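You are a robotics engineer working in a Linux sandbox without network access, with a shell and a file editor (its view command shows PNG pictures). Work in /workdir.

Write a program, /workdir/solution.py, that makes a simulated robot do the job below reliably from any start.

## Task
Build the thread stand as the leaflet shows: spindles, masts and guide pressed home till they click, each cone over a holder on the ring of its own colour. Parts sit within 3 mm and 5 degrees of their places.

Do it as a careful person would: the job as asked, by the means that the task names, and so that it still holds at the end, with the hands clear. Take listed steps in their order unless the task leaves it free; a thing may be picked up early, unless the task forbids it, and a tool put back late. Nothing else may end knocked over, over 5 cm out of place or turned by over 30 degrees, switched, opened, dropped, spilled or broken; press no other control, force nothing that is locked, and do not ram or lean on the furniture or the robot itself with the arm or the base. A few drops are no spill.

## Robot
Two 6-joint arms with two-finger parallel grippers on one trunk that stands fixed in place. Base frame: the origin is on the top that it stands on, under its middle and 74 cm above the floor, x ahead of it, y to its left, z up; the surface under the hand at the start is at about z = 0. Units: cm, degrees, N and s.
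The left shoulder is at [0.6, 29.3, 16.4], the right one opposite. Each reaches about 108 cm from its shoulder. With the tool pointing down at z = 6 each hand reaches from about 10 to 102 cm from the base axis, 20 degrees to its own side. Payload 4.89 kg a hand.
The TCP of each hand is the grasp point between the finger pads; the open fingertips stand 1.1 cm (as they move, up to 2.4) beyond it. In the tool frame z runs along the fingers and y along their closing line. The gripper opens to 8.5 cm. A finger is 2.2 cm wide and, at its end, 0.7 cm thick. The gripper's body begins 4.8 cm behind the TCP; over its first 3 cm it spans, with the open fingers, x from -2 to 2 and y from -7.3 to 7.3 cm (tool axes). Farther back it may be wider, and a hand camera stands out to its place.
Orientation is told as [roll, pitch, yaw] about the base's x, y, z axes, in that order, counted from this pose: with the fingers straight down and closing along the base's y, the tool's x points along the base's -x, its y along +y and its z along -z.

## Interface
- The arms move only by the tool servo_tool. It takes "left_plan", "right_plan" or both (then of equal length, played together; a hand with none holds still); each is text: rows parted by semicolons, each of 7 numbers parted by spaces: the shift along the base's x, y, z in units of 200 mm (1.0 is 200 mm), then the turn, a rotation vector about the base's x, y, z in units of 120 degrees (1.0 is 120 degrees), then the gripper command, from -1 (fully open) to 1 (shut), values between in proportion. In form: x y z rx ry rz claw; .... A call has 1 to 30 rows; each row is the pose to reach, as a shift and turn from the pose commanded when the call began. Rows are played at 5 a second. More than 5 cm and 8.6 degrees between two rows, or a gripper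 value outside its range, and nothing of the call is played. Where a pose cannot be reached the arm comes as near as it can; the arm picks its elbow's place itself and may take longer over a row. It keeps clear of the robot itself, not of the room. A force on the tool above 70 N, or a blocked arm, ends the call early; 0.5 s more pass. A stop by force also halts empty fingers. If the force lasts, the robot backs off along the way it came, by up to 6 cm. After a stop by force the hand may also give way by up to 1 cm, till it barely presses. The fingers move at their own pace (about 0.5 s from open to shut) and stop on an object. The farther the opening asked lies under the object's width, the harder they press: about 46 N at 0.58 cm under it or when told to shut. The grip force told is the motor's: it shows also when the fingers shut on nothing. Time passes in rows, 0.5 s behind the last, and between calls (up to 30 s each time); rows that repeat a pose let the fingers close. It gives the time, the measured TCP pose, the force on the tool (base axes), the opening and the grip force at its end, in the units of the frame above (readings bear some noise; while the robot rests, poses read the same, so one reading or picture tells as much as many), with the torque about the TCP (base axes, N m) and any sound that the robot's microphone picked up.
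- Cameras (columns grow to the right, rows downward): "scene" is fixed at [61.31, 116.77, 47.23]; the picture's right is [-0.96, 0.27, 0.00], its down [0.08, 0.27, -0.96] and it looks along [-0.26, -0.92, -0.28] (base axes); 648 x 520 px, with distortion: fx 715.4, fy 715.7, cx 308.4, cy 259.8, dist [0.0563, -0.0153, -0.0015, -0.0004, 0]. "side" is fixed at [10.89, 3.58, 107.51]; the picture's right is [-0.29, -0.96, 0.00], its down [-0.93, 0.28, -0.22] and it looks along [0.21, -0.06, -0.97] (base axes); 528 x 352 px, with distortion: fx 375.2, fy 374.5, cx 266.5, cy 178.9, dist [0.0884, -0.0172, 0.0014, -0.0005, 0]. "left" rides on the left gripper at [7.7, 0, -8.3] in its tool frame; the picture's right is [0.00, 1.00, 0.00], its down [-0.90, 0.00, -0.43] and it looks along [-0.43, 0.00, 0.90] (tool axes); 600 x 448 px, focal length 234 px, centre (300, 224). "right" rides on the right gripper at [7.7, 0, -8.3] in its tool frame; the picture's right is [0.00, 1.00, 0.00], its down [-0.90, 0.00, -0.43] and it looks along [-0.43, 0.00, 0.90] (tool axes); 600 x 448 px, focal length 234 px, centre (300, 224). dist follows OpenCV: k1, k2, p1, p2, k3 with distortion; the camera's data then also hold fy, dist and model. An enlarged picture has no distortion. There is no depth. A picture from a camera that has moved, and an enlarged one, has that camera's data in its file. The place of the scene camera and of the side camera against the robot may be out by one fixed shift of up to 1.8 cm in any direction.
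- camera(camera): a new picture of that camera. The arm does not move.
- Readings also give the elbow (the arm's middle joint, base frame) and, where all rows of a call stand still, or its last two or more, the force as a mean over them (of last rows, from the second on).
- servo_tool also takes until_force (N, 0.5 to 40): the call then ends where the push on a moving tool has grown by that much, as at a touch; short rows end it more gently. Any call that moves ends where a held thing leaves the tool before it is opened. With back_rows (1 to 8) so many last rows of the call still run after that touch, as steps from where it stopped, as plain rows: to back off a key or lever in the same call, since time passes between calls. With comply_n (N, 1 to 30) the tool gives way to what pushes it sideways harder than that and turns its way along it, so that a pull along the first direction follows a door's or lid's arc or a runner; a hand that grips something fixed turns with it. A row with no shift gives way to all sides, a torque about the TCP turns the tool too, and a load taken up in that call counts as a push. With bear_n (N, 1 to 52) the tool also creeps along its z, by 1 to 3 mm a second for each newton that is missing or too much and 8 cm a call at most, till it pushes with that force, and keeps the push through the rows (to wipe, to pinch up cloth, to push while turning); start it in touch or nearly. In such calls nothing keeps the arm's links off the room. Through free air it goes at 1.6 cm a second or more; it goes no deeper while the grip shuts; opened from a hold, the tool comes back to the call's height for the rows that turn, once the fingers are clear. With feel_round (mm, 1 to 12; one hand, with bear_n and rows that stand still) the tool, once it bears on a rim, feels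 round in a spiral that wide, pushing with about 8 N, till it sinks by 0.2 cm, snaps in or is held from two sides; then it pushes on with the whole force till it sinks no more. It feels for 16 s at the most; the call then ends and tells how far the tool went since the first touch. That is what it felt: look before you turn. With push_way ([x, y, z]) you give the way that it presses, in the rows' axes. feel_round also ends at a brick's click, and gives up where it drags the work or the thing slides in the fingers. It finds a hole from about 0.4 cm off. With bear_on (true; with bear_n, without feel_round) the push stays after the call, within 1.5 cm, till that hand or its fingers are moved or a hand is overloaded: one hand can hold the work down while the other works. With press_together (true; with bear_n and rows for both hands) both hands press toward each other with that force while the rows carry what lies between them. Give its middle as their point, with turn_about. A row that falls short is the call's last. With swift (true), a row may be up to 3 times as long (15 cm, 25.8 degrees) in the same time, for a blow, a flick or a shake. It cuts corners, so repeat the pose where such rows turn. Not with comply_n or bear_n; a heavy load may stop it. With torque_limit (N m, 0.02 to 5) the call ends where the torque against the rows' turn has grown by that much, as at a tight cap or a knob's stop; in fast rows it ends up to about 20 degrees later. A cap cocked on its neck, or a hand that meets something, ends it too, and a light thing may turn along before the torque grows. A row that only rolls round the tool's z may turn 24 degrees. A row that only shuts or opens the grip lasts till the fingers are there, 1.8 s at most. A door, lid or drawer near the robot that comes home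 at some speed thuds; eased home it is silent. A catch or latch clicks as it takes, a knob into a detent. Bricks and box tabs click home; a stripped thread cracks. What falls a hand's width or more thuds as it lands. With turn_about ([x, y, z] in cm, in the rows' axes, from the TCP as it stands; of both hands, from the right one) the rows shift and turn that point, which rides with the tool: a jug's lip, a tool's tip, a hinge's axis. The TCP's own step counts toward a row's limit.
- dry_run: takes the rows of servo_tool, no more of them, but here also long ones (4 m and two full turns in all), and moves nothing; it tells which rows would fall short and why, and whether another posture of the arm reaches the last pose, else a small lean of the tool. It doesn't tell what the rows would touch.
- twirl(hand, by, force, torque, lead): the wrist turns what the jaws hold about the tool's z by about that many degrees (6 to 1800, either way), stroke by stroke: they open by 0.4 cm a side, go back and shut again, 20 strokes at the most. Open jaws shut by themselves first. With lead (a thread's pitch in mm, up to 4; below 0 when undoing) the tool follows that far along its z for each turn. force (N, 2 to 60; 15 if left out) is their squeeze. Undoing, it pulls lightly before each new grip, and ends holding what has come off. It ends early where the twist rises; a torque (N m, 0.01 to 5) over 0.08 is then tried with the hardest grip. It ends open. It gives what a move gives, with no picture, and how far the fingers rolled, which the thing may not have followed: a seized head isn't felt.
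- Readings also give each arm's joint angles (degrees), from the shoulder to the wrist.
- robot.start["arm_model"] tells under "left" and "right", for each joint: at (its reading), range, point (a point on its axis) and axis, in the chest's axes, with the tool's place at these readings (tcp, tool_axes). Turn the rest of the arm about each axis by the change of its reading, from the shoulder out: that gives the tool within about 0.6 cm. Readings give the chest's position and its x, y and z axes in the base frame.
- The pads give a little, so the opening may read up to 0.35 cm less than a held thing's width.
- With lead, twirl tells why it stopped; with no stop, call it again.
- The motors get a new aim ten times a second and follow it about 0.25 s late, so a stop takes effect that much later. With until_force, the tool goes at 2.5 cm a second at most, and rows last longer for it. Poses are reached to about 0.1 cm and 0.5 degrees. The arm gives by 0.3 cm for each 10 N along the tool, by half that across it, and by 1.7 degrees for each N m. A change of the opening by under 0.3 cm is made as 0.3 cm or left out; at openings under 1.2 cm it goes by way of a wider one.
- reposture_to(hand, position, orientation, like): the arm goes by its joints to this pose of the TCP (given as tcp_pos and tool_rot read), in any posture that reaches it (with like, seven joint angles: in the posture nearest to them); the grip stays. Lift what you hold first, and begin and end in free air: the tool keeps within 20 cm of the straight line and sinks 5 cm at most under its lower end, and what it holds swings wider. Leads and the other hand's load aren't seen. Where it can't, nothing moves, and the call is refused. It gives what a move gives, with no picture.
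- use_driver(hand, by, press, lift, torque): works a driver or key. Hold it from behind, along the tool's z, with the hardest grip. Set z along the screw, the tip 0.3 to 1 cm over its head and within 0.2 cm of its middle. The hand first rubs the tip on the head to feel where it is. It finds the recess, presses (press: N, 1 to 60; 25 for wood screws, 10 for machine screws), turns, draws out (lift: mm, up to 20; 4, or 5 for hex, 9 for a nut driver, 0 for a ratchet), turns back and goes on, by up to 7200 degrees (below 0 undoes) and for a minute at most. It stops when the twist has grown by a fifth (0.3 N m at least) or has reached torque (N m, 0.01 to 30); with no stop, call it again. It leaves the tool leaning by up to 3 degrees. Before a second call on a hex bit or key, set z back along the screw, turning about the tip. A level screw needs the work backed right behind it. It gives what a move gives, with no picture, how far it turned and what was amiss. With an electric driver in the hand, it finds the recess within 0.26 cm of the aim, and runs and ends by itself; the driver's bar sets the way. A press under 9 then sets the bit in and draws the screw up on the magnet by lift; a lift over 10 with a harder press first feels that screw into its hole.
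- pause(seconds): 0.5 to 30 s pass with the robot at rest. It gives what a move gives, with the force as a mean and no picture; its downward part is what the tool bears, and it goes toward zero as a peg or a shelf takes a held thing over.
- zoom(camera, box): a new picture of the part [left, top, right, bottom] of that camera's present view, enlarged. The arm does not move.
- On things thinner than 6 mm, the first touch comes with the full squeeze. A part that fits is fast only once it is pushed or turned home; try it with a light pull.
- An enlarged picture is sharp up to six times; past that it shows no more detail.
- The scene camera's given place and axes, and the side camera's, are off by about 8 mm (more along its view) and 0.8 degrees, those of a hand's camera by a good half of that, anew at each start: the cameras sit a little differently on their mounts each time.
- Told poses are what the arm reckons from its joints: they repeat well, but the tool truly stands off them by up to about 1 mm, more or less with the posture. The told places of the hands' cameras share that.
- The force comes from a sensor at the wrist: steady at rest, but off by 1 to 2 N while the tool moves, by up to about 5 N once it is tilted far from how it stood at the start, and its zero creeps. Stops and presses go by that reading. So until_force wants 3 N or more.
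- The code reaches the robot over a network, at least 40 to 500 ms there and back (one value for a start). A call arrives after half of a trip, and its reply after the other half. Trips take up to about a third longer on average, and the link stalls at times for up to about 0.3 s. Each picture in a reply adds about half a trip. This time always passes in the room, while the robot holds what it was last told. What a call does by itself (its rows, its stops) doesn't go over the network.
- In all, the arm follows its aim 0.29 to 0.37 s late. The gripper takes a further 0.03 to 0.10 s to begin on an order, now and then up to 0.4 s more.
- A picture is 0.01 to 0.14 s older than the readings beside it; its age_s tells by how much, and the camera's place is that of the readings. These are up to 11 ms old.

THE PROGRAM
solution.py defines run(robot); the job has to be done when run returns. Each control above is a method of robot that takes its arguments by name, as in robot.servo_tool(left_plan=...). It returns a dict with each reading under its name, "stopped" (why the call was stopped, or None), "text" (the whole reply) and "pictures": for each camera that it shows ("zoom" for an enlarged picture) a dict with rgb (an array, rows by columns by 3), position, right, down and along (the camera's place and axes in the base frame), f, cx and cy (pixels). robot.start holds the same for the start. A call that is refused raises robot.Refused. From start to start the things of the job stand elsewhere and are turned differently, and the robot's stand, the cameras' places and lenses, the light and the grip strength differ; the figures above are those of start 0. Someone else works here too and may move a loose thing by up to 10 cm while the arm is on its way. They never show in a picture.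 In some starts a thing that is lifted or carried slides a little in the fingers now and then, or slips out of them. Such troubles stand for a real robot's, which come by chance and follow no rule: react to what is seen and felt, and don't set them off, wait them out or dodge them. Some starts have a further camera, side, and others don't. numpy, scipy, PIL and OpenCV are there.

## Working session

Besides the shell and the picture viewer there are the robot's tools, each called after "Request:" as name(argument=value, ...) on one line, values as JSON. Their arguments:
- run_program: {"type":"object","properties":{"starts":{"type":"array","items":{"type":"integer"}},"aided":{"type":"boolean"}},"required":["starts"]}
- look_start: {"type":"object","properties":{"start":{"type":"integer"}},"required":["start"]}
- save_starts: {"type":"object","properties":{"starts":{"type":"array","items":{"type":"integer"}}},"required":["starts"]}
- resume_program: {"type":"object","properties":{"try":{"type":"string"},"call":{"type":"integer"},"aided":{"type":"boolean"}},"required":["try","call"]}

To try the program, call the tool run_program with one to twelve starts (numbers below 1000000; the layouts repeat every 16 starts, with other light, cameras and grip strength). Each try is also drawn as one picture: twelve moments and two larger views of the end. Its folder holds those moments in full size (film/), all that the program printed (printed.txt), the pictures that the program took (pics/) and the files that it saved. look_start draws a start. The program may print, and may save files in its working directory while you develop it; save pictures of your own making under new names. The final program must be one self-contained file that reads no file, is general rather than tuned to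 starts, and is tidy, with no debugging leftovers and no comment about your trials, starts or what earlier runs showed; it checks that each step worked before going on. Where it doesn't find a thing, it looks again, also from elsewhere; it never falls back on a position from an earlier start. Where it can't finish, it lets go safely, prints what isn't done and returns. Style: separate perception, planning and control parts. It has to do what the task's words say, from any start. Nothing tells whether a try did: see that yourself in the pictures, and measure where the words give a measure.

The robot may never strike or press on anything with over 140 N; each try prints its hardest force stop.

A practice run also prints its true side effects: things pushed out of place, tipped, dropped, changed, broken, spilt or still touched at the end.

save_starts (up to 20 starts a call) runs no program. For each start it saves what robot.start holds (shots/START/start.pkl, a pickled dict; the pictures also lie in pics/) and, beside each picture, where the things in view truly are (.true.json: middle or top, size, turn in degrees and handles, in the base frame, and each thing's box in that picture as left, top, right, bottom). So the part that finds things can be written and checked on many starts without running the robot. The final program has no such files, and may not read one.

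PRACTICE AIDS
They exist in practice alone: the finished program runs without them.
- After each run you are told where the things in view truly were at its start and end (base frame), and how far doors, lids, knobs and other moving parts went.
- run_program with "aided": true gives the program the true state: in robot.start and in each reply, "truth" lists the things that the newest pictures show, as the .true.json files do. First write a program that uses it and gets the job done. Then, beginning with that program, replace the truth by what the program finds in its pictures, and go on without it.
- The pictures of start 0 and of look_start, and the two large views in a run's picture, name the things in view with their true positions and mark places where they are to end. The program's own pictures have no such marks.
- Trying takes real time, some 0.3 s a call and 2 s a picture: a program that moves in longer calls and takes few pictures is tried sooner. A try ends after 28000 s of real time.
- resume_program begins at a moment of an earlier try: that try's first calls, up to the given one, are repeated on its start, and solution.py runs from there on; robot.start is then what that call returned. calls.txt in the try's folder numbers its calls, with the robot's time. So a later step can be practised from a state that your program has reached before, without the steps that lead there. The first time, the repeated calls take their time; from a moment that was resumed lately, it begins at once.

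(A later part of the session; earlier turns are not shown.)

View /tmp/v1.png

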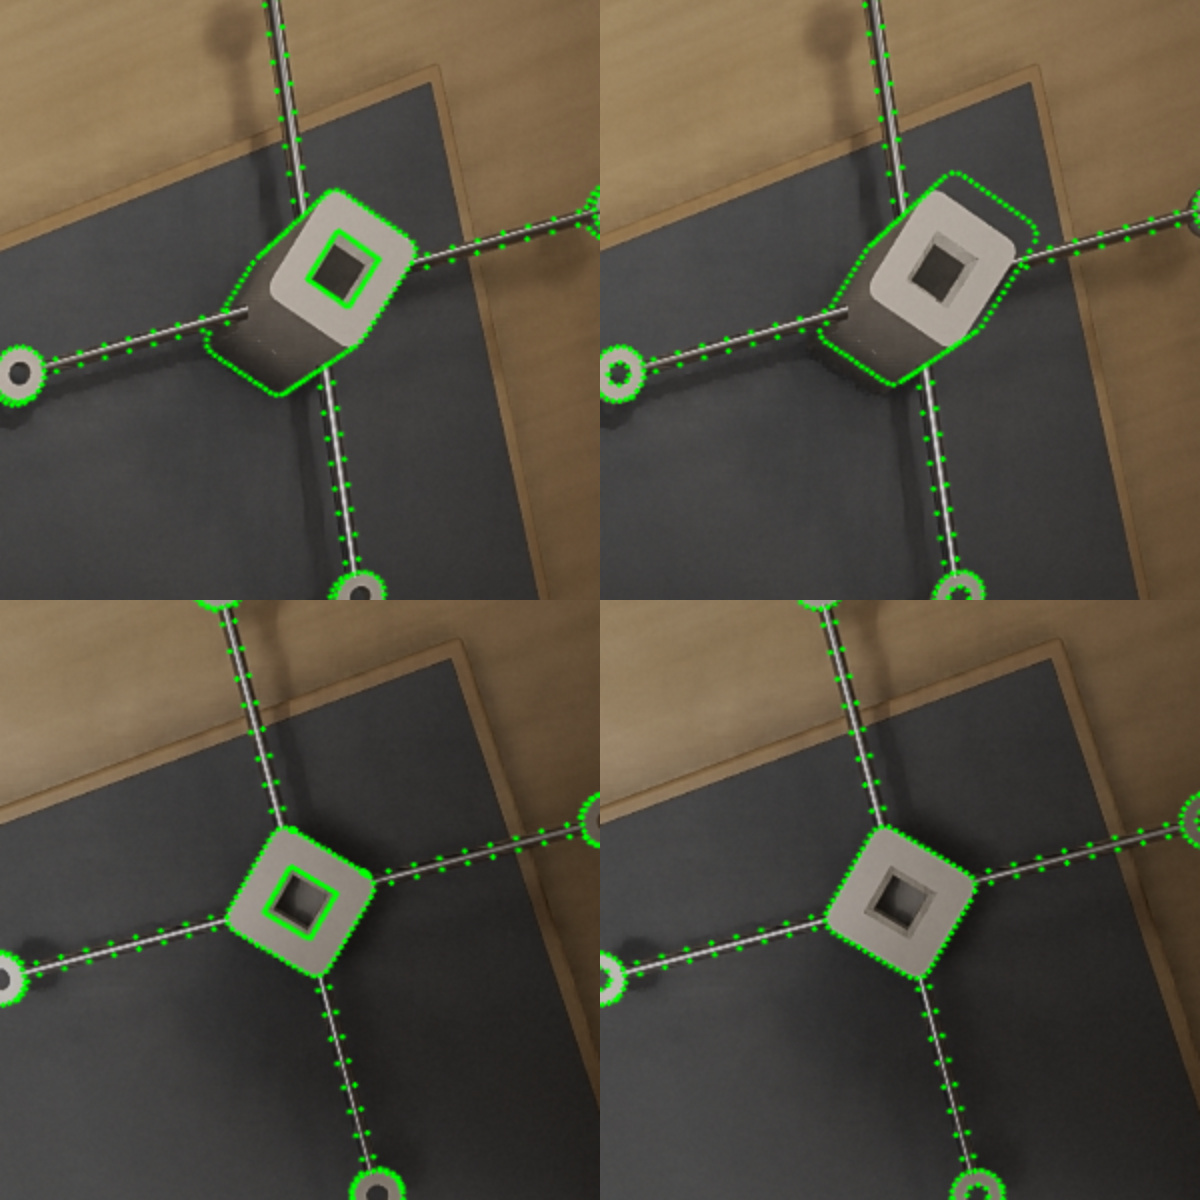

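```bash
cd /workdir && wc -l src/*.py && cat src/a_head.py src/b_models.py
```

```text
  106 src/a_head.py
  359 src/b_models.py
  359 src/c_perception.py
  516 src/d_planning.py
  226 src/e_control.py
  458 src/f_job.py
 2024 total
"""Builds the thread stand in the leaflet's order.

Spindles, cone holders, thick mast, cones, thin mast, guide. Each part is found
with the hand cameras by fitting an edge model, taken by the arm that reaches it
best, measured again in the fingers, set on its seat and checked there.

Lengths are in cm, angles in degrees, forces in N. A pose is a 4 x 4 matrix. A
part's own frame has its origin under its foot and z along its axis. A set of
balls is an array with rows (x, y, z, radius).
"""
from collections import Counter
from copy import copy
from dataclasses import dataclass, replace
from itertools import chain, islice, product

import cv2
import numpy as np
from numpy.linalg import det, inv, norm
from scipy.spatial.distance import cdist
from scipy.spatial.transform import Rotation


# =============================================================================
# Geometry
# =============================================================================

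AHEAD, LEFT, UP = np.eye(3)
TOOL_DOWN = np.diag([-1.0, 1.0, -1.0])
NO_BALLS = np.zeros((0, 4))


def unit(vectors):
    return vectors / np.maximum(norm(vectors, axis=-1, keepdims=True), 1e-9)


def turn(axis, degrees=1.0):
    """Rotation matrix for the rotation vector axis * degrees."""
    return cv2.Rodrigues(np.radians(degrees) * np.asarray(axis, float))[0]


def turn_vector(axes):
    return Rotation.from_matrix(axes).as_rotvec(degrees=True)


def angle_between(a, b):
    return np.degrees(np.arccos(np.clip(a @ b, -1.0, 1.0)))


def make_pose(position=(0, 0, 0), axes=np.eye(3)):
    pose = np.eye(4)
    pose[:3, :3], pose[:3, 3] = axes, position
    return pose


def place(pose, points):
    return np.asarray(points) @ pose[:3, :3].T + pose[:3, 3]


def place_balls(pose, balls):
    return np.column_stack([place(pose, balls[:, :3]), balls[:, 3]])


def shifted(pose, shift):
    return make_pose(pose[:3, 3] + shift, pose[:3, :3])


def twisted(pose, twist, pivot):
    """The pose turned about a point by twist[3:] and shifted by twist[:3]."""
    axes = turn(twist[3:])
    return make_pose(pivot + twist[:3] - axes @ pivot, axes) @ pose


def twist_between(start, end, pivot):
    change = end @ inv(start)
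    return np.concatenate([place(change, pivot) - pivot, turn_vector(change[:3, :3])])


def levelled(pose):
    """The pose set flat on the bench."""
    return make_pose(pose[:3, 3] * (1, 1, 0), turn(UP, np.degrees(np.arctan2(pose[1, 0], pose[0, 0]))))


def spun_like(pose, other, is_round):
    """The pose of a round or square thing, spun about its axis to look the same and be nearest to another."""
    axes = inv(pose) @ other
    spin = np.degrees(np.arctan2(axes[1, 0] - axes[0, 1], axes[0, 0] + axes[1, 1]))
    return pose @ make_pose(axes=turn(UP, spin if is_round else 90 * round(spin / 90)))


def is_near(pose, other, shift, degrees):
    twist = twist_between(pose, other, pose[:3, 3])
    return norm(twist[:3]) < shift and norm(twist[3:]) < degrees


def ball_chain(start, end, radius, count):
    points = start + np.outer(np.arange(count) / (count - 1), np.subtract(end, start))
    return np.column_stack([points, np.full(count, radius)])


def gap(balls, others):
    """Least free space between two sets of balls."""
    if not len(balls) or not len(others):
        return np.inf
    return (cdist(balls[:, :3], others[:, :3]) - balls[:, 3:] - others[:, 3]).min()


# =============================================================================
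# What the things look like
# =============================================================================

HIDDEN, OUTLINE, CREASE = range(3)   # a rim shows never, in the outline, or whenever in view
COLOUR_HUES = {"red": (335, 374), "yellow": (30, 62), "green": (75, 165), "blue": (205, 255)}


def circle(radius, z, centre=(0, 0), count=40):
    angles = np.arange(count) * 2 * np.pi / count
    return np.column_stack([centre[0] + radius * np.cos(angles),
                            centre[1] + radius * np.sin(angles), np.full(count, z)])


def square(half, z, rounding):
    corner = circle(rounding, z, (half - rounding, half - rounding), 12)[:4]
    return np.vstack([corner @ turn(UP, 90 * k).T for k in range(4)])


class Shape:
    """Edge model of a rigid thing, made of convex solids and of lines on their end faces.

    An edge sample holds a point, its tangent and the normals of the two faces that
    meet there. Its shade is 1 if the inner side is the darker one, 0 if either may be.
    """

    def __init__(self):
        self.samples = np.zeros((0, 4, 3))
        self.crease = np.zeros(0, bool)
        self.shade = np.zeros(0)
        self.solids = []
        self.corners = np.zeros((0, 3))

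    def _add(self, samples, crease, shade):
        self.samples = np.concatenate([self.samples, samples])
        self.crease = np.concatenate([self.crease, np.broadcast_to(crease, len(samples))])
        self.shade = np.concatenate([self.shade, np.broadcast_to(shade, len(samples))])

    def _add_rim(self, loop, walls, cap, crease, shade, spacing):
        sides = np.roll(loop, -1, axis=0) - loop
        ends = np.cumsum(norm(sides, axis=1))
        along = np.arange(spacing / 2, ends[-1], spacing)
        index = np.searchsorted(ends, along)
        tangents = unit(sides[index])
        points = loop[index] + sides[index] - tangents * (ends[index] - along)[:, None]
        caps = np.broadcast_to(cap, points.shape)
        self._add(np.stack([points, tangents, walls[index], caps], axis=1), crease, shade)

    def solid(self, low, high, rims=(OUTLINE, OUTLINE), shade=0, spacing=0.25):
        """Adds the convex solid between two loops."""
        walls = unit(np.cross(np.roll(low, -1, axis=0) - low, high - low))
        axis = unit(high.mean(axis=0) - low.mean(axis=0))
        for loop, cap, rim in ((low, -axis, rims[0]), (high, axis, rims[1])):
            if rim != HIDDEN:
                self._add_rim(loop, walls, cap, rim == CREASE, shade, spacing)
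        count = round(norm(high[0] - low[0]) / spacing)
        for k in range(count):
            points = low + (high - low) * (k + 0.5) / count
            self._add(np.stack([points, unit(high - low), walls, np.roll(walls, 1, axis=0)], axis=1),
                      False, shade)
        self.solids.append((np.vstack([walls, axis, -axis]),
                            np.append((walls * low).sum(axis=1), [axis @ high[0], -axis @ low[0]])))
        self.corners = np.vstack([self.corners, low, high])
        return self

    def line(self, loop, shade=1, spacing=0.25, face=UP):
        """Adds a closed line on an end face: a printed ring or the mouth of a hole."""
        self._add_rim(loop, np.broadcast_to(face, loop.shape), face, True, shade * face[2], spacing)
        return self

    def join(self, other, pose, with_edges=True):
        """Adds another shape that stands at this pose."""
        if with_edges:
            samples = other.samples @ pose[:3, :3].T
            samples[:, 0] += pose[:3, 3]
            self._add(samples, other.crease, other.shade)
        for normals, offsets in other.solids:
            normals = normals @ pose[:3, :3].T
            self.solids.append((normals, offsets + normals @ pose[:3, 3]))
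        self.corners = np.vstack([self.corners, place(pose, other.corners)])
        return self

    def edges(self, eye):
        """Points, tangents, outward directions and shades of the edges that an eye sees."""
        facing = np.einsum("nfk,nk->nf", self.samples[:, 2:], eye - self.samples[:, 0]) > 0
        index = np.flatnonzero(np.where(self.crease, facing.any(axis=1), facing[:, 0] != facing[:, 1]))
        for normals, offsets in self.solids:
            start = self.samples[index, 0] + 0.01 * self.samples[index, 2:].sum(axis=1)
            slope = (eye - start) @ normals.T + 1e-12
            crossing = (offsets - start @ normals.T) / slope
            enters = np.where(slope < 0, crossing, 0).max(axis=1, initial=0)
            leaves = np.where(slope > 0, crossing, 1).min(axis=1, initial=1)
            index = index[enters >= leaves]
        points, tangents, walls, caps = self.samples[index].transpose(1, 0, 2)
        outward = np.where(facing[index].all(axis=1)[:, None], caps, walls + caps)
        flat = (walls == caps).all(axis=1)
        outward[flat] = np.cross(tangents[flat], caps[flat])
        return points, tangents, outward, self.shade[index]


RING_CENTRES = np.array([[4.8, 4.8, 0], [-4.8, 4.8, 0], [-4.8, -4.8, 0], [4.8, -4.8, 0]])
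PLATE_HALF, PLATE_TOP, MAT_TOP = 8.6, 1.4, 0.8
SOCKET_BALLS = np.array([(x, y, 1.5, 1.2) for x, y, _ in RING_CENTRES] + [(0, 0, 2.3, 1.8)])


def base_shape():
    shape = Shape()
    for centre in RING_CENTRES:
        shape.line(circle(3.19, PLATE_TOP, centre), spacing=0.35)
        shape.solid(circle(1.0, PLATE_TOP, centre, 20), circle(1.0, 2.5, centre, 20), spacing=0.5)
    shape.solid(square(1.32, PLATE_TOP, 0.3), square(1.32, 3.5, 0.3), (HIDDEN, HIDDEN), spacing=9)
    shape.line(square(0.93, 3.6, 0.02), spacing=0.5)
    shape.corners = np.vstack([shape.corners, square(PLATE_HALF, 0, 2.0)])
    return shape


def spindle_shape():
    return (Shape()
            .solid(circle(0.3, 0), circle(0.4, 0.12), spacing=0.08)
            .solid(circle(0.4, 0.12), circle(0.4, 6.6), (HIDDEN, HIDDEN))
            .solid(circle(0.402, 6.6), circle(0.402, 7.0), (CREASE, CREASE), 1, 0.07)
            .solid(circle(0.4, 7.0), circle(0.4, 8.05), (HIDDEN, HIDDEN), spacing=0.15)
            .solid(circle(0.4, 8.05), circle(0.31, 8.2), (HIDDEN, CREASE), spacing=0.09))


def holder_shape():
    return (Shape()
            .solid(circle(1.8, 0), circle(1.78, 0.15), (OUTLINE, HIDDEN), spacing=0.15)
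            .solid(circle(1.78, 0.15), circle(1.3, 3.6), (HIDDEN, OUTLINE), shade=1, spacing=0.15)
            .line(circle(1.3, 3.6), shade=0, spacing=0.4)
            .line(circle(0.46, 3.6), shade=0, spacing=0.08)
            .line(circle(0.6, 0), shade=0, spacing=0.1, face=-UP))


def thick_mast_shape():
    return (Shape()
            .solid(square(0.7, 0, 0.05), square(0.8, 0.12, 0.1), spacing=0.1)
            .solid(square(0.8, 0.12, 0.1), square(0.8, 10.0, 0.1), (HIDDEN, HIDDEN), spacing=0.3)
            .solid(square(1.075, 10.0, 0.17), square(1.075, 12.4, 0.17), shade=1, spacing=0.12)
            .line(square(0.75, 12.4, 0.02), spacing=0.25))


def thin_mast_shape():
    return (Shape()
            .solid(square(0.5, 0, 0.05), square(0.6, 0.12, 0.1), spacing=0.1)
            .solid(square(0.6, 0.12, 0.1), square(0.6, 9.8, 0.1), (HIDDEN, HIDDEN), spacing=0.3)
            .solid(square(0.8, 9.8, 0.2), square(0.8, 10.4, 0.2), (CREASE, CREASE), spacing=0.1)
            .solid(square(0.4, 10.4, 0.08), square(0.4, 11.6, 0.08), (HIDDEN, HIDDEN), spacing=0.15)
            .solid(square(0.4, 11.6, 0.08), square(0.3, 11.8, 0.05), spacing=0.12))


def cone_shape():
    return (Shape()
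            .solid(circle(2.8, 0), circle(2.8, 0.25))
            .solid(circle(2.7, 0.65), circle(1.9, 8.86))
            .solid(circle(1.9, 8.86), circle(1.3, 9.0), (HIDDEN, HIDDEN), spacing=9)
            .solid(circle(1.25, 9.0), circle(1.07, 10.2), (CREASE, OUTLINE), spacing=0.15)
            .line(circle(0.83, 10.2), spacing=0.15))


def guide_shape():
    shape = (Shape()
             .solid(square(1.2, 0, 0.3), square(1.2, 2.92, 0.3), spacing=0.15)
             .solid(square(1.2, 2.92, 0.3), square(1.02, 3.14, 0.2), (HIDDEN, OUTLINE), spacing=0.15)
             .line(square(0.55, 0, 0.02), spacing=0.08, face=-UP))
    for centre in RING_CENTRES:
        shape.solid(circle(0.58, 1.02, centre, 16), circle(0.58, 1.24, centre, 16), (HIDDEN, CREASE),
                    spacing=0.15)
        shape.line(circle(0.58, 1.02, centre, 16), shade=0, spacing=0.15, face=-UP)
        shape.line(circle(0.245, 1.24, centre, 16), shade=0, spacing=0.2)
        spoke = make_pose(1.12 * UP, np.column_stack([np.cross(UP, unit(centre)), UP, unit(centre)]))
        shape.solid(place(spoke, circle(0.13, 1.7, count=12)), place(spoke, circle(0.13, 6.2, count=12)),
                    (HIDDEN, HIDDEN), spacing=0.6)
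    return shape


def with_cup(shape, rim, height):
    return shape.solid(rim, rim + height * UP, (OUTLINE, CREASE), spacing=0.3)


def axis_balls(*heights_and_radii):
    return np.array([(0, 0, z, radius) for z, radius in heights_and_radii], float)


def stances(tilts, spins=(0,)):
    """Orientations with each (tilt, number of directions) and each spin about the own axis."""
    return [turn(UP, 360 * k / count) @ turn(LEFT, tilt) @ turn(UP, spin)
            for tilt, count in tilts for k in range(count) for spin in spins]


@dataclass(frozen=True, eq=False)
class Cue:
    """A blob or a bar by which a thing catches the eye, and how the thing may rest if it is there."""
    height: float          # of its middle, on the thing's axis
    stances: list
    slack: float           # how far off its middle may be seen
    radius: float = 0.0    # half its width
    surround: float = 0.0  # how far from its middle the background begins
    tone: tuple = None     # weights on log red, green and blue that make a blob bright
    in_cup: Shape = None   # the thing's look together with the cup that it stands in
    floor: float = 0.5     # loose parts rest on the bench or on a thin mat
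    proof: float = 0.6     # the edge support with which a single view shows the thing to be there


@dataclass(frozen=True)
class Grip:
    """A place at which the fingers can hold a part."""
    height: float         # on the part's axis, down to which the fingertips reach
    width: float
    play: float = 2.0     # by how much the fingers open wider to pass the part
    askew: bool = False   # the fingers do not meet the part squarely, so that it turns as they shut

    @property
    def gape(self):
        return self.width + self.play


@dataclass(frozen=True, eq=False)
class Kind:
    name: str
    shape: Shape
    balls: np.ndarray
    at_first: Cue        # how it stands before it is touched
    astray: tuple = ()   # cues for all the ways in which it may come to rest
    grips: tuple = ()    # the best first
    mouth: float = 0.0   # height of its foot when it first can meet its seat
    home: float = 0.0    # height of its foot when it sits
    steady: float = -1   # from up to this tilt it settles on its foot; below 0 if it cannot stand alone
    is_round: bool = False
    clicks: bool = False

    @property
    def length(self):
        return self.shape.corners[:, 2].max()

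    @property
    def middle(self):
        return self.length / 2 * UP


DARK, WHITE, WOODEN = (-0.33, -0.33, -0.33), (-0.3, 0, 1.2), (1, 0, -1)
UPRIGHT = [(0, 1), (4, 8), (8, 14), (12, 20)]
LYING = [(89, 120), (78, 72), (99, 72)]
SQUARE_SPINS = range(0, 90, 18)
NARROW = 0.8


def base_kind():
    plate = [(x, y, 0, 1.0) for x, y in product(np.linspace(-7.7, 7.7, 13), repeat=2)]
    return Kind("base", base_shape(), np.vstack([plate, SOCKET_BALLS]),
                Cue(PLATE_TOP, stances([(0, 1)], range(0, 90, 3)), 5.0, floor=0.0))


def spindle_kind():
    in_cup = Cue(0.8, stances(UPRIGHT + [(16, 26)]), 0.5, 0.8, 2.2, WOODEN,
                 with_cup(spindle_shape(), circle(1.0, 0), 1.0), MAT_TOP)
    fallen = Cue(4.1, stances(LYING + [(66, 40), (112, 40)]), 1.3, 0.4, 3.0)
    return Kind("spindle", spindle_shape(), ball_chain(0.4 * UP, 7.8 * UP, 0.55, 12), in_cup, (fallen, in_cup),
                (Grip(4.8, 0.8), *(Grip(height, 0.8, NARROW) for height in (4.8, 6.2, 3.2, 1.6, 0.0))),
                mouth=2.6, home=1.4, is_round=True, clicks=True)


def holder_kind():
    upright = Cue(1.8, stances([(0, 1), (10, 6), (20, 12)]), 1.6, 1.3, 3.2, DARK)
    toppled = stances([(55, 18), (80, 24), (98, 36), (115, 24), (165, 8), (180, 1)])
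    return Kind("cone holder", holder_shape(), axis_balls((1.0, 2.0), (2.6, 1.6)),
                upright, (replace(upright, stances=upright.stances + toppled),),
                (Grip(1.3, 3.2), Grip(1.3, 3.2, NARROW)), mouth=9.6, home=2.6, steady=25, is_round=True)


def thick_mast_kind():
    in_cup = Cue(0.8, stances(UPRIGHT, SQUARE_SPINS), 1.1, 1.2, 2.8, WOODEN,
                 with_cup(thick_mast_shape(), square(1.35, 0, 0.3), 1.5), MAT_TOP)
    fallen = Cue(6.2, stances(LYING), 1.8, 0.9, 3.0)
    on_end = Cue(11.2, stances([(0, 1), (7, 8), (14, 16), (22, 20), (31, 24)], SQUARE_SPINS), 1.2, 0.9, 2.6, DARK)
    return Kind("thick mast", thick_mast_shape(),
                np.vstack([ball_chain(0.9 * UP, 9 * UP, 1.15, 7), axis_balls((11.2, 1.7))]),
                in_cup, (fallen, on_end, in_cup),
                (Grip(9.1, 2.2), Grip(10.2, 2.2, NARROW), *(Grip(height, 1.6, NARROW) for height in (5.5, 3.0, 0.0))),
                mouth=3.6, home=1.4, clicks=True)


def cone_kind():
    upright = Cue(4.4, stances([(0, 1), (6, 6), (12, 12), (18, 18)]), 1.8, proof=0.5)
    toppled = stances([(32, 24), (48, 30), (66, 36), (84, 40), (95, 60), (106, 40), (125, 30)])
    return Kind("cone", cone_shape(), axis_balls((1.3, 3.0), (3.5, 2.6), (5.7, 2.4), (7.8, 2.2), (9.2, 1.4)),
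                upright, (replace(upright, stances=upright.stances + toppled),),
                (Grip(5.3, 4.4, 2.2), Grip(6.8, 4.1, NARROW), Grip(2.0, 5.0)),
                mouth=9.6, home=1.4, steady=12, is_round=True)


def thin_mast_kind():
    in_cup = Cue(0.8, stances(UPRIGHT, SQUARE_SPINS), 1.0, 1.2, 2.8, WOODEN,
                 with_cup(thin_mast_shape(), square(1.15, 0, 0.3), 1.5), MAT_TOP)
    fallen = Cue(5.9, stances(LYING), 1.8, 0.68, 3.0)
    on_end = Cue(10.1, stances([(0, 1), (7, 8), (14, 16), (22, 20), (31, 24)], SQUARE_SPINS), 1.2, 0.5, 1.6, WHITE)
    return Kind("thin mast", thin_mast_shape(),
                np.vstack([ball_chain(0.7 * UP, 11.1 * UP, 0.9, 10), axis_balls((10.1, 1.15))]),
                in_cup, (fallen, on_end, in_cup),
                (Grip(7.8, 1.6), Grip(9.4, 1.6, NARROW), *(Grip(height, 1.2, NARROW) for height in (5.0, 2.8, 0.0))),
                mouth=13.8, home=11.4, clicks=True)


def guide_kind():
    spokes = [ball_chain(0.4 * centre + 1.1 * UP, centre + 1.1 * UP, 0.65, 5) for centre in RING_CENTRES]
    upright = Cue(2.4, stances([(0, 1), (14, 8)], range(0, 90, 4)), 1.2, 0.9, 2.8, WHITE, proof=0.47)
    anyhow = replace(upright, height=1.6, slack=2.2,
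                     stances=stances([(0, 1), (16, 8), (34, 14), (164, 8), (180, 1)], range(0, 90, 5)))
    on_cones = replace(anyhow, floor=9.5)
    return Kind("guide", guide_shape(), np.vstack([axis_balls((1.6, 1.9)), *spokes]), upright, (anyhow, on_cones),
                (Grip(1.4, 2.4),), mouth=23.2, home=21.8, steady=75, clicks=True)


BASE, SPINDLE, HOLDER, CONE, GUIDE = base_kind(), spindle_kind(), holder_kind(), cone_kind(), guide_kind()
THICK_MAST, THIN_MAST = thick_mast_kind(), thin_mast_kind()
LEAFLET_ORDER = (SPINDLE, HOLDER, THICK_MAST, CONE, THIN_MAST, GUIDE)
SEARCH_ORDER = (SPINDLE, CONE, THICK_MAST, THIN_MAST, HOLDER, GUIDE)
ON_RINGS = (SPINDLE, HOLDER, CONE)


def seat_cue(kind):
    """How a part stands that has fallen into or over a seat of its kind."""
    poses = stances(UPRIGHT + [(17, 24), (23, 30)]) if kind.is_round else stances(UPRIGHT[:2], range(0, 90, 6))
    return Cue(0.0, poses, 0.6, floor=kind.home)


@dataclass(eq=False)
class Part:
    """A thing and where it is."""
    kind: Kind
    pose: np.ndarray
    colour: str = None
    in_cup: Shape = None

    @property
    def middle(self):
        return place(self.pose, self.kind.middle)

    @property
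    def tilt(self):
        return angle_between(self.pose[:3, 2], UP)

    @property
    def lies(self):
        return self.tilt > 55 and not self.is_upside_down

    @property
    def is_upside_down(self):
        return self.tilt > 135

    @property
    def balls(self):
        return place_balls(self.pose, self.kind.balls)

    @property
    def corners(self):
        return place(self.pose, self.kind.shape.corners)
```

```bash
cd /workdir && cat src/c_perception.py
```

```text
# =============================================================================
# Perception
# =============================================================================

BEYOND_DOUBT, VERIFIED, CONFIRMED, LIKELY, TRACED = 0.7, 0.5, 0.45, 0.4, 0.3   # levels of edge support
ARM_SCATTER = np.array([0.02, 0.02, 0.02, 0.06, 0.06, 0.06])   # of a told camera pose
MOUNT_SCATTER = np.array([0.5, 0.5, 0.7, 0.5, 0.5, 0.5])       # of a camera on its mount
RESTING = np.array([1.0, 1.0, 0.4, 8.0, 8.0, 8.0])             # doubt about a loose part
FLAT = np.array([1.0, 1.0, 0.05, 0.1, 0.1, 5.0])               # doubt about the base
SIDE_VIEW_SCATTER = np.array([0.2, 0.2, 0.2, 0.2, 0.2, 0.2])   # of one hand's camera against the other's
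MIDDLE_BOX = [150, 76, 450, 300]   # the part of a picture round what a hand looks at
MAP_STEP = 0.2
MAP_POINTS = np.stack(np.meshgrid(np.arange(-8, 66, MAP_STEP), np.arange(-72, 66, MAP_STEP), [2.0],
                                  indexing="ij"), axis=-1)[:, :, 0]


class View:
    """A picture of a hand camera, with the camera's pose corrected for its mount."""

    def __init__(self, picture, mount, blockers=NO_BALLS):
        self.rgb = np.ascontiguousarray(picture["rgb"], np.uint8)
        self.size = np.array(self.rgb.shape[1::-1])
        axes = np.column_stack([picture["right"], picture["down"], picture["along"]])
        self.told = make_pose(picture["position"], Rotation.from_matrix(axes).as_matrix())
        self.pose = self.told @ mount
        self.focal = picture["f"]
        self.centre = np.array([picture["cx"], picture["cy"]]) - 0.5
        self.blockers = blockers
        self._gradients = {}

    @property
    def eye(self):
        return self.pose[:3, 3]

    def depth(self, points):
        return np.maximum((points - self.eye) @ self.pose[:3, 2], 1e-3)

    def project(self, points):
        across = (points - self.eye) @ self.pose[:3, :2]
        return self.centre + self.focal * across / self.depth(points)[..., None]

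    def frames(self, points):
        pixels = self.project(points)
        return ((pixels > 2) & (pixels < self.size - 3)).all(axis=-1)

    def sees(self, points):
        """Which points lie in the picture and behind none of the blocking balls."""
        rays = points - self.eye
        balls = self.blockers[:, :3] - self.eye
        along = unit(rays) @ balls.T
        nearest = np.clip(along, 3.0, norm(rays, axis=1)[:, None])
        miss = (balls ** 2).sum(axis=1) - 2 * nearest * along + nearest ** 2
        return self.frames(points) & (miss > self.blockers[:, 3] ** 2).all(axis=1)

    def at_height(self, point, z):
        """The point at height z that lies on the same line of sight."""
        return self.eye + (point - self.eye) * (z - self.eye[2]) / (point[2] - self.eye[2])

    def box_round(self, points, margin):
        """The part of the picture, in its proportions, that holds these points and a margin."""
        pixels = np.clip(self.project(points), 0, self.size)
        low, high = pixels.min(axis=0), pixels.max(axis=0)
        needed = high - low + 2 * margin * self.focal / self.depth(points).mean()
        size = self.size * np.clip((needed / self.size).max(), 1 / 6, 1)
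        corner = np.clip((low + high - size) / 2, 0, self.size - size)
        return [round(value) for value in (*corner, *(corner + size))]

    def gradients(self, step):
        """Colour gradients along columns and rows at this pixel step, and their noise."""
        if step not in self._gradients:
            image = cv2.GaussianBlur(16 * np.sqrt(self.rgb + np.float32(4)), (0, 0), 0.5 + 0.5 * step)
            du, dv = (cv2.Sobel(image, -1, k, 1 - k, scale=step / 8) for k in (1, 0))
            self._gradients[step] = du, dv, np.median(norm(du[::5, ::5], axis=2))
        return self._gradients[step]

    def outline(self, shape, pose):
        """A shape's visible edges: points, pixels, outward normals in the picture, shades."""
        points, tangents, outward, shade = shape.edges(place(inv(pose), self.eye))
        pixels = self.project(place(pose, points))
        normals = unit(self.project(place(pose, points + 0.01 * tangents)) - pixels)[:, ::-1] * (1, -1)
        outward = self.project(place(pose, points + 0.01 * outward)) - pixels
        normals[(normals * outward).sum(axis=1) < 0] *= -1
        return place(pose, points), pixels, normals, shade


def sample(image, pixels):
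    return cv2.remap(image, pixels.astype(np.float32), None, cv2.INTER_LINEAR,
                     borderMode=cv2.BORDER_REPLICATE)


def nearest_edges(view, pixels, normals, shade, step):
    """Offset (in steps) along each normal to the most likely edge, and that edge's weight."""
    offsets = np.arange(-7, 8)
    *gradients, noise = view.gradients(step)
    du, dv = (sample(g, pixels[:, None] + step * offsets[:, None] * normals[:, None]) for g in gradients)
    nu, nv = normals.T[:, :, None, None]
    across = du * nu + dv * nv
    strength = norm(across, axis=2)
    floor = max(2.5 * noise, 0.5)
    usable = ((strength > floor) & (strength > 1.7 * norm(du * nv - dv * nu, axis=2))
              & (across.sum(axis=2) * shade[:, None] >= 0))
    before, here, after = strength[:, :-2], strength[:, 1:-1], strength[:, 2:]
    weights = (usable[:, 1:-1] & (here >= before) & (here > after)) * here / (here + 3 * floor)
    best = np.arange(len(pixels)), (weights * np.exp(-0.5 * (offsets[1:-1] / 4) ** 2)).argmax(axis=1)
    bend = np.minimum(before[best] - 2 * here[best] + after[best], -1e-6)
    peak = np.clip(0.5 * (before[best] - after[best]) / bend, -0.5, 0.5)
    return offsets[1:-1][best[1]] + peak, weights[best]


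def evidence(shape, pose, view, pivot, reach):
    """What one view says about a twist of the pose: normal equations and edge support.

    Edges are sought up to `reach` from where the pose puts them. The support is the share
    of the edges in view that the picture shows in their place, allowing for the arm's scatter.
    It is a geometric mean over their directions, so that long straight lines are not enough.
    """
    points, pixels, normals, shade = view.outline(shape, pose)
    seen = view.sees(points)
    if seen.sum() < 12:
        return np.zeros((6, 6)), np.zeros(6), 0.0
    points, pixels, normals, shade = points[seen], pixels[seen], normals[seen], shade[seen]
    scale = view.focal / np.median(view.depth(points))
    step = 2 ** int(np.clip(round(np.log2(reach * scale / 6)), 0, 3))
    offsets, weights = nearest_edges(view, pixels, normals, shade, step)
    sideways = np.column_stack([view.focal * normals, -((pixels - view.centre) * normals).sum(axis=1)])
    by_shift = sideways @ view.pose[:3, :3].T / (step * view.depth(points)[:, None])
    jacobian = np.hstack([by_shift, np.radians(np.cross(points - pivot, by_shift))])
    tolerance = max(1.2, 0.02 * scale / step)
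    spread = max(tolerance, np.median(abs(offsets[weights > 0]))) if weights.any() else tolerance
    weights = 0.3 * weights / (spread ** 2 + offsets ** 2)
    matrix, vector = (jacobian.T * weights) @ jacobian, (jacobian.T * weights) @ offsets
    soften = inv(np.eye(6) + matrix * ARM_SCATTER ** 2)
    scatter = jacobian @ (ARM_SCATTER ** 2 * (soften @ vector))
    shown = normals[(weights > 0) & (abs(offsets - scatter) < tolerance)]
    support = np.sqrt(abs(det(shown.T @ shown)) / max(det(normals.T @ normals), 0.05 * len(normals) ** 2))
    return soften @ matrix, soften @ vector, support


def fit(shape, views, guess, doubt, reach=0.5, frame=None, start=None):
    """Pose of a shape that best explains the views, and its support in each of them.

    `doubt` tells how far the guess may be off along and about the axes of `frame`
    (by default the base axes, at the shape's middle).
    """
    if frame is None:
        frame = make_pose(place(guess, shape.corners.mean(axis=0)))
    pivot, axes = frame[:3, 3], np.kron(np.eye(2), frame[:3, :3])
    prior = axes @ np.diag(1 / np.square(doubt)) @ axes.T
    pose = guess if start is None else start
    for share in (1, 1, 1, 0.5, 0.5, 0.25, 0.25, 0.1, 0.1, 0.1):
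        matrices, vectors, supports = zip(*(evidence(shape, pose, view, pivot, max(share * reach, 0.1))
                                            for view in views))
        pull = sum(vectors) - prior @ twist_between(guess, pose, pivot)
        pose = twisted(pose, np.linalg.solve(sum(matrices) + prior, pull), pivot)
    return pose, supports


def edge_directions(view, shrink):
    """Per pixel of the shrunk picture: edge direction (as a double angle) and brightness slope."""
    image = cv2.resize(16 * np.sqrt(view.rgb + np.float32(4)), None, fx=shrink, fy=shrink,
                       interpolation=cv2.INTER_AREA)
    du, dv = (cv2.Sobel(image, -1, k, 1 - k, scale=1 / 8) for k in (1, 0))
    terms = np.dstack([(du * du - dv * dv).sum(axis=2), (2 * du * dv).sum(axis=2),
                       du.sum(axis=2) / 3 ** 0.5, dv.sum(axis=2) / 3 ** 0.5])
    energy = cv2.GaussianBlur((du * du + dv * dv).sum(axis=2), (0, 0), 1.2) + 12
    return cv2.GaussianBlur(terms, (0, 0), 0.8) / energy[..., None] ** np.float32([1, 1, 0.5, 0.5])


def match(shape, view, poses, slack, grain=0.12):
    """Slides each pose across the picture by up to `slack`; gives the poses, the best first."""
    scale = view.focal / view.depth(place(poses[0], shape.corners.mean(axis=0)))
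    shrink = min(1.0, 1 / (max(grain, slack / 20) * scale))
    span = int(np.ceil(slack * scale * shrink))
    directions = np.pad(edge_directions(view, shrink), ((span + 1,) * 2, (span + 1,) * 2, (0, 0)))
    windows = np.lib.stride_tricks.sliding_window_view(directions, (2 * span + 1,) * 2, axis=(0, 1))
    results = []
    for pose in poses:
        points, pixels, normals, shade = view.outline(shape, pose)
        inside = view.frames(points)
        if inside.sum() < 12:
            continue
        (nu, nv), shade = normals[inside].T, 0.6 * shade[inside]
        wanted = np.column_stack([(1 - shade) * (nu * nu - nv * nv), (1 - shade) * 2 * nu * nv,
                                  shade * nu, shade * nv]).astype(np.float32)
        columns, rows = ((pixels[inside] + 0.5) * shrink).astype(int).T
        scores = np.tensordot(wanted, windows[rows + 1, columns + 1], 2) / len(points)
        row, column = np.unravel_index(scores.argmax(), scores.shape)
        shift = view.pose[:3, :2] @ (column - span, row - span) * view.depth(points).mean()
        results.append((scores.max(), shifted(pose, shift / (shrink * view.focal))))
    return [pose for _, pose in sorted(results, key=lambda result: -result[0])]


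def track(shape, views, guess, doubt, frame=None, slack=2.5):
    """Like `fit`, for a thing that may also have slid by `slack` and turned by a few times the doubt."""
    results = [fit(shape, views, guess, doubt, frame=frame)]
    if np.mean(results[0][1]) < BEYOND_DOUBT:
        centre = make_pose(place(guess, shape.corners.mean(axis=0))) if frame is None else frame
        turns = [k * angle * axis for angle, axis in zip(doubt[3:], centre[:3, :3].T)
                 for k in np.arange(-3, 3.5, 0.5)]
        poses = [twisted(guess, np.append(np.zeros(3), vector), centre[:3, 3]) for vector in turns]
        results += [fit(shape, views, guess, doubt, 0.3, frame, start)
                    for view in views for start in match(shape, view, poses, slack)[:2]]
    return max(results, key=lambda result: np.mean(result[1]) + 0.04 * (result is results[0]))


def locate_stand(shape, front, side, guess, slack):
    """The stand's pose as the working hand sees it, and its supports; puts the side view in line with that."""
    pose, supports = track(shape, [side, front], levelled(guess), FLAT, slack=slack)
    pose = fit(shape, [front], pose, np.minimum(FLAT, SIDE_VIEW_SCATTER / 2), reach=0.2)[0]
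    seen, (support,) = fit(shape, [side], pose, SIDE_VIEW_SCATTER, reach=0.3)
    side.pose = pose @ inv(seen) @ side.pose
    return pose, (support, *supports)


def resting_poses(kind, cue, view, spot):
    """Poses in which a thing rests on the cue's floor with the cue in line with this spot."""
    poses = []
    for axes in cue.stances:
        anchor = cue.height * axes[:, 2]
        height = cue.floor + anchor[2] - (kind.shape.corners @ axes[2]).min()
        poses.append(make_pose(view.at_height(spot, height) - anchor, axes))
    return poses


def recognise(kind, cue, view, spot):
    """The best fit of this kind of thing to a spot in the view: pose and support.

    What is partly hidden or would need a prop gets less support, and a rod seen end on gets none.
    """
    shape, best = cue.in_cup or kind.shape, (None, 0.0)
    ranked = match(shape, view, resting_poses(kind, cue, view, spot), cue.slack)
    best_by_tilt = {round(pose[2, 2], 3): pose for pose in reversed(ranked)}
    for pose in ranked[1:4] + list(best_by_tilt.values()):
        middle = place(pose, kind.middle)
        rise = cue.floor - place(pose, kind.shape.corners)[:, 2].min()
        pose = shifted(pose, view.at_height(middle, middle[2] + rise) - middle)
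        pose, (support,) = fit(shape, [view], pose, RESTING, reach=0.3)
        support *= min(1.0, view.sees(view.outline(shape, pose)[0]).mean() / 0.8)
        support -= 0.003 * abs((angle_between(pose[:3, 2], UP) + 45) % 90 - 45)
        end_on = kind.at_first.in_cup and angle_between(unit(view.eye - middle), pose[:3, 2]) < 12
        if support > best[1] and not end_on:
            best = pose, support
    return best


def triangulate(part, cue, first, second):
    """Pose and supports of a part that was recognised in the first view, as both views show it."""
    shape, views, pivot = cue.in_cup or part.kind.shape, (first, second), part.middle
    guesses = [part.pose]
    other = recognise(part.kind, replace(cue, slack=cue.slack + 1.0), second, place(part.pose, cue.height * UP))[0]
    if other is not None:
        guesses.append(spun_like(other, part.pose, part.kind.is_round))
        weights = [evidence(shape, pose, view, pivot, 0.1)[0] + 1e-3 * np.eye(6) for pose, view in zip(guesses, views)]
        twist = np.linalg.solve(sum(weights), weights[1] @ twist_between(*guesses, pivot))
        guesses.append(twisted(part.pose, twist, pivot))
    return max((fit(shape, views, guess, RESTING) for guess in guesses), key=lambda result: np.mean(result[1]))


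def has_colour(rgb, colour):
    """Mask of the pixels that have the colour of that thread."""
    hue, saturation, value = cv2.split(cv2.cvtColor(rgb.astype(np.float32), cv2.COLOR_RGB2HSV))
    low, high = COLOUR_HUES[colour]
    least = {"red": 0.5, "yellow": 0.7, "green": 0.25, "blue": 0.35}[colour]
    return ((hue - low) % 360 < high - low) & (saturation > least) & (value > 20)


def peaks(view, strength, least, apart):
    """Bench points in plain view at which a map has a peak, the strongest first."""
    size = 2 * round(apart / MAP_STEP) + 1
    is_peak = (strength >= cv2.dilate(strength, np.ones((size, size)))) & (strength > least)
    points = MAP_POINTS[is_peak][np.argsort(-strength[is_peak])]
    return points[view.sees(points)]


def blurred(image, sigma):
    return cv2.GaussianBlur(image.astype(np.float32), (0, 0), sigma / MAP_STEP)


def bar_likeness(view, length, radius):
    """Map of how clearly a grey bar of this size lies there, with edges that end where it ends."""
    shrink = min(1.0, 4.5 * view.eye[2] / (view.focal * radius))
    directions = edge_directions(view, shrink)
    grid = np.indices(directions.shape[:2], np.float32)[::-1].transpose(1, 2, 0)
    pixels = (grid + 0.5) / shrink - 0.5
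    tint = np.maximum(cv2.cvtColor(sample(view.rgb, pixels), cv2.COLOR_RGB2HSV)[..., 1] / np.float32(255) - 0.25, 0)
    rays = np.dstack([(pixels - view.centre) / view.focal, np.ones(tint.shape)]) @ view.pose[:3, :3].T
    points = view.eye + rays * (PLATE_TOP - view.eye[2]) / np.minimum(rays[..., 2:], -0.2)
    pixels, half = view.project(points), np.float32(shrink * view.focal * radius / view.depth(points))
    best = np.zeros_like(tint)
    for axis in circle(1, 0, count=60)[:30]:
        along = np.float32(shrink * length * (view.project(points + axis) - pixels))
        u, v = cv2.split(unit(along))
        across = np.dstack([v * half, -u * half])
        parallel = np.maximum(directions[..., 0] * (v * v - u * u) - directions[..., 1] * 2 * u * v, 0)
        left, right = sample(parallel, grid + across), sample(parallel, grid - across)
        flanked = np.sqrt((left + 0.05) * (right + 0.05))
        within = np.mean([sample(flanked - 1.5 * tint, grid + t * along) for t in np.linspace(-0.45, 0.45, 10)], 0)
        beyond = [np.mean([sample(flanked, grid + end * t * along) for t in (0.6, 0.7, 0.8)], 0) for end in (-1, 1)]
        best = np.maximum(best, within - 0.8 * np.maximum(*beyond))
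    return sample(best, np.clip((view.project(MAP_POINTS) + 0.5) * shrink - 0.5, -9, 9999))


def spots(view, kind, cue, colour=None):
    """Bench points in line with which the view may show such a thing."""
    inside = view.frames(MAP_POINTS)
    rgb = sample(view.rgb, np.clip(view.project(MAP_POINTS), -9, 9999))
    if kind is BASE:
        shares = [blurred(has_colour(rgb, name) & inside, 5.0) for name in COLOUR_HUES]
        return peaks(view, np.log(np.array(shares) + 0.002).mean(axis=0), -5.0, 6.0)
    if kind is CONE:
        return peaks(view, blurred(has_colour(rgb, colour) & inside, 2.2), 0.2, 3.0)
    if cue.tone is None:
        return peaks(view, bar_likeness(view, kind.length, cue.radius), 0.06, 0.7 * cue.surround)
    tone = blurred(np.log(rgb + np.float32(12)) @ np.float32(cue.tone), 0.55 * cue.radius)
    shifts = np.round(circle(cue.surround / MAP_STEP, 0, count=12)[:, :2]).astype(int)
    around = np.sort([np.roll(tone, shift, axis=(0, 1)) for shift in shifts], axis=0)
    return peaks(view, tone - around[7:11].mean(axis=0), 0.1, 0.7 * cue.surround)


def colour_at(view, points):
    """The thread colour that most of these points show, if any."""
    points = points[view.sees(points)]
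    if not len(points):
        return None
    rgb = sample(view.rgb, view.project(points)[None])
    hue, saturation, _ = cv2.split(cv2.cvtColor(rgb.astype(np.float32), cv2.COLOR_RGB2HSV))
    shares = {name: (((hue - low) % 360 < high - low) & (saturation > 0.2)).mean()
              for name, (low, high) in COLOUR_HUES.items()}
    best = max(shares, key=shares.get)
    return best if shares[best] > 0.3 else None


def ring_colours(view, base_pose):
    return [colour_at(view, place(base_pose, circle(2.2, PLATE_TOP, centre))) for centre in RING_CENTRES]


def calibrate(views, base_pose):
    """The camera's offset on its mount and the base's pose, from views of the bare base."""
    prior = np.diag(1 / np.square(np.concatenate([FLAT, MOUNT_SCATTER])))
    sightings = [inv(view.pose) @ fit(BASE.shape, [view], base_pose, RESTING, reach=1.2)[0] for view in views]
    flat = levelled(base_pose)
    pivot = flat[:3, 3]
    weights = [evidence(BASE.shape, view.pose @ seen, view, pivot, 0.1) for view, seen in zip(views, sightings)]
    state = np.zeros(12)
    for _ in range(4):
        base_pose, mount = twisted(flat, state[:6], pivot), make_pose(state[6:9], turn(state[9:]))
        matrix, vector = prior, -prior @ state
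        for view, seen, (weight, _, support) in zip(views, sightings, weights):
            if support > 0.5:
                axes = view.told[:3, :3]
                by_mount = np.kron(np.eye(2), axes)
                by_mount[:3, 3:] = np.radians(np.cross(axes.T, pivot - view.eye).T)
                jacobian = np.hstack([np.eye(6), -by_mount])
                misfit = twist_between(base_pose, view.told @ mount @ seen, pivot)
                matrix, vector = matrix + jacobian.T @ weight @ jacobian, vector + jacobian.T @ weight @ misfit
        state += np.linalg.solve(matrix, vector)
    return mount, base_pose, sum(support > 0.5 for _, _, support in weights)
```

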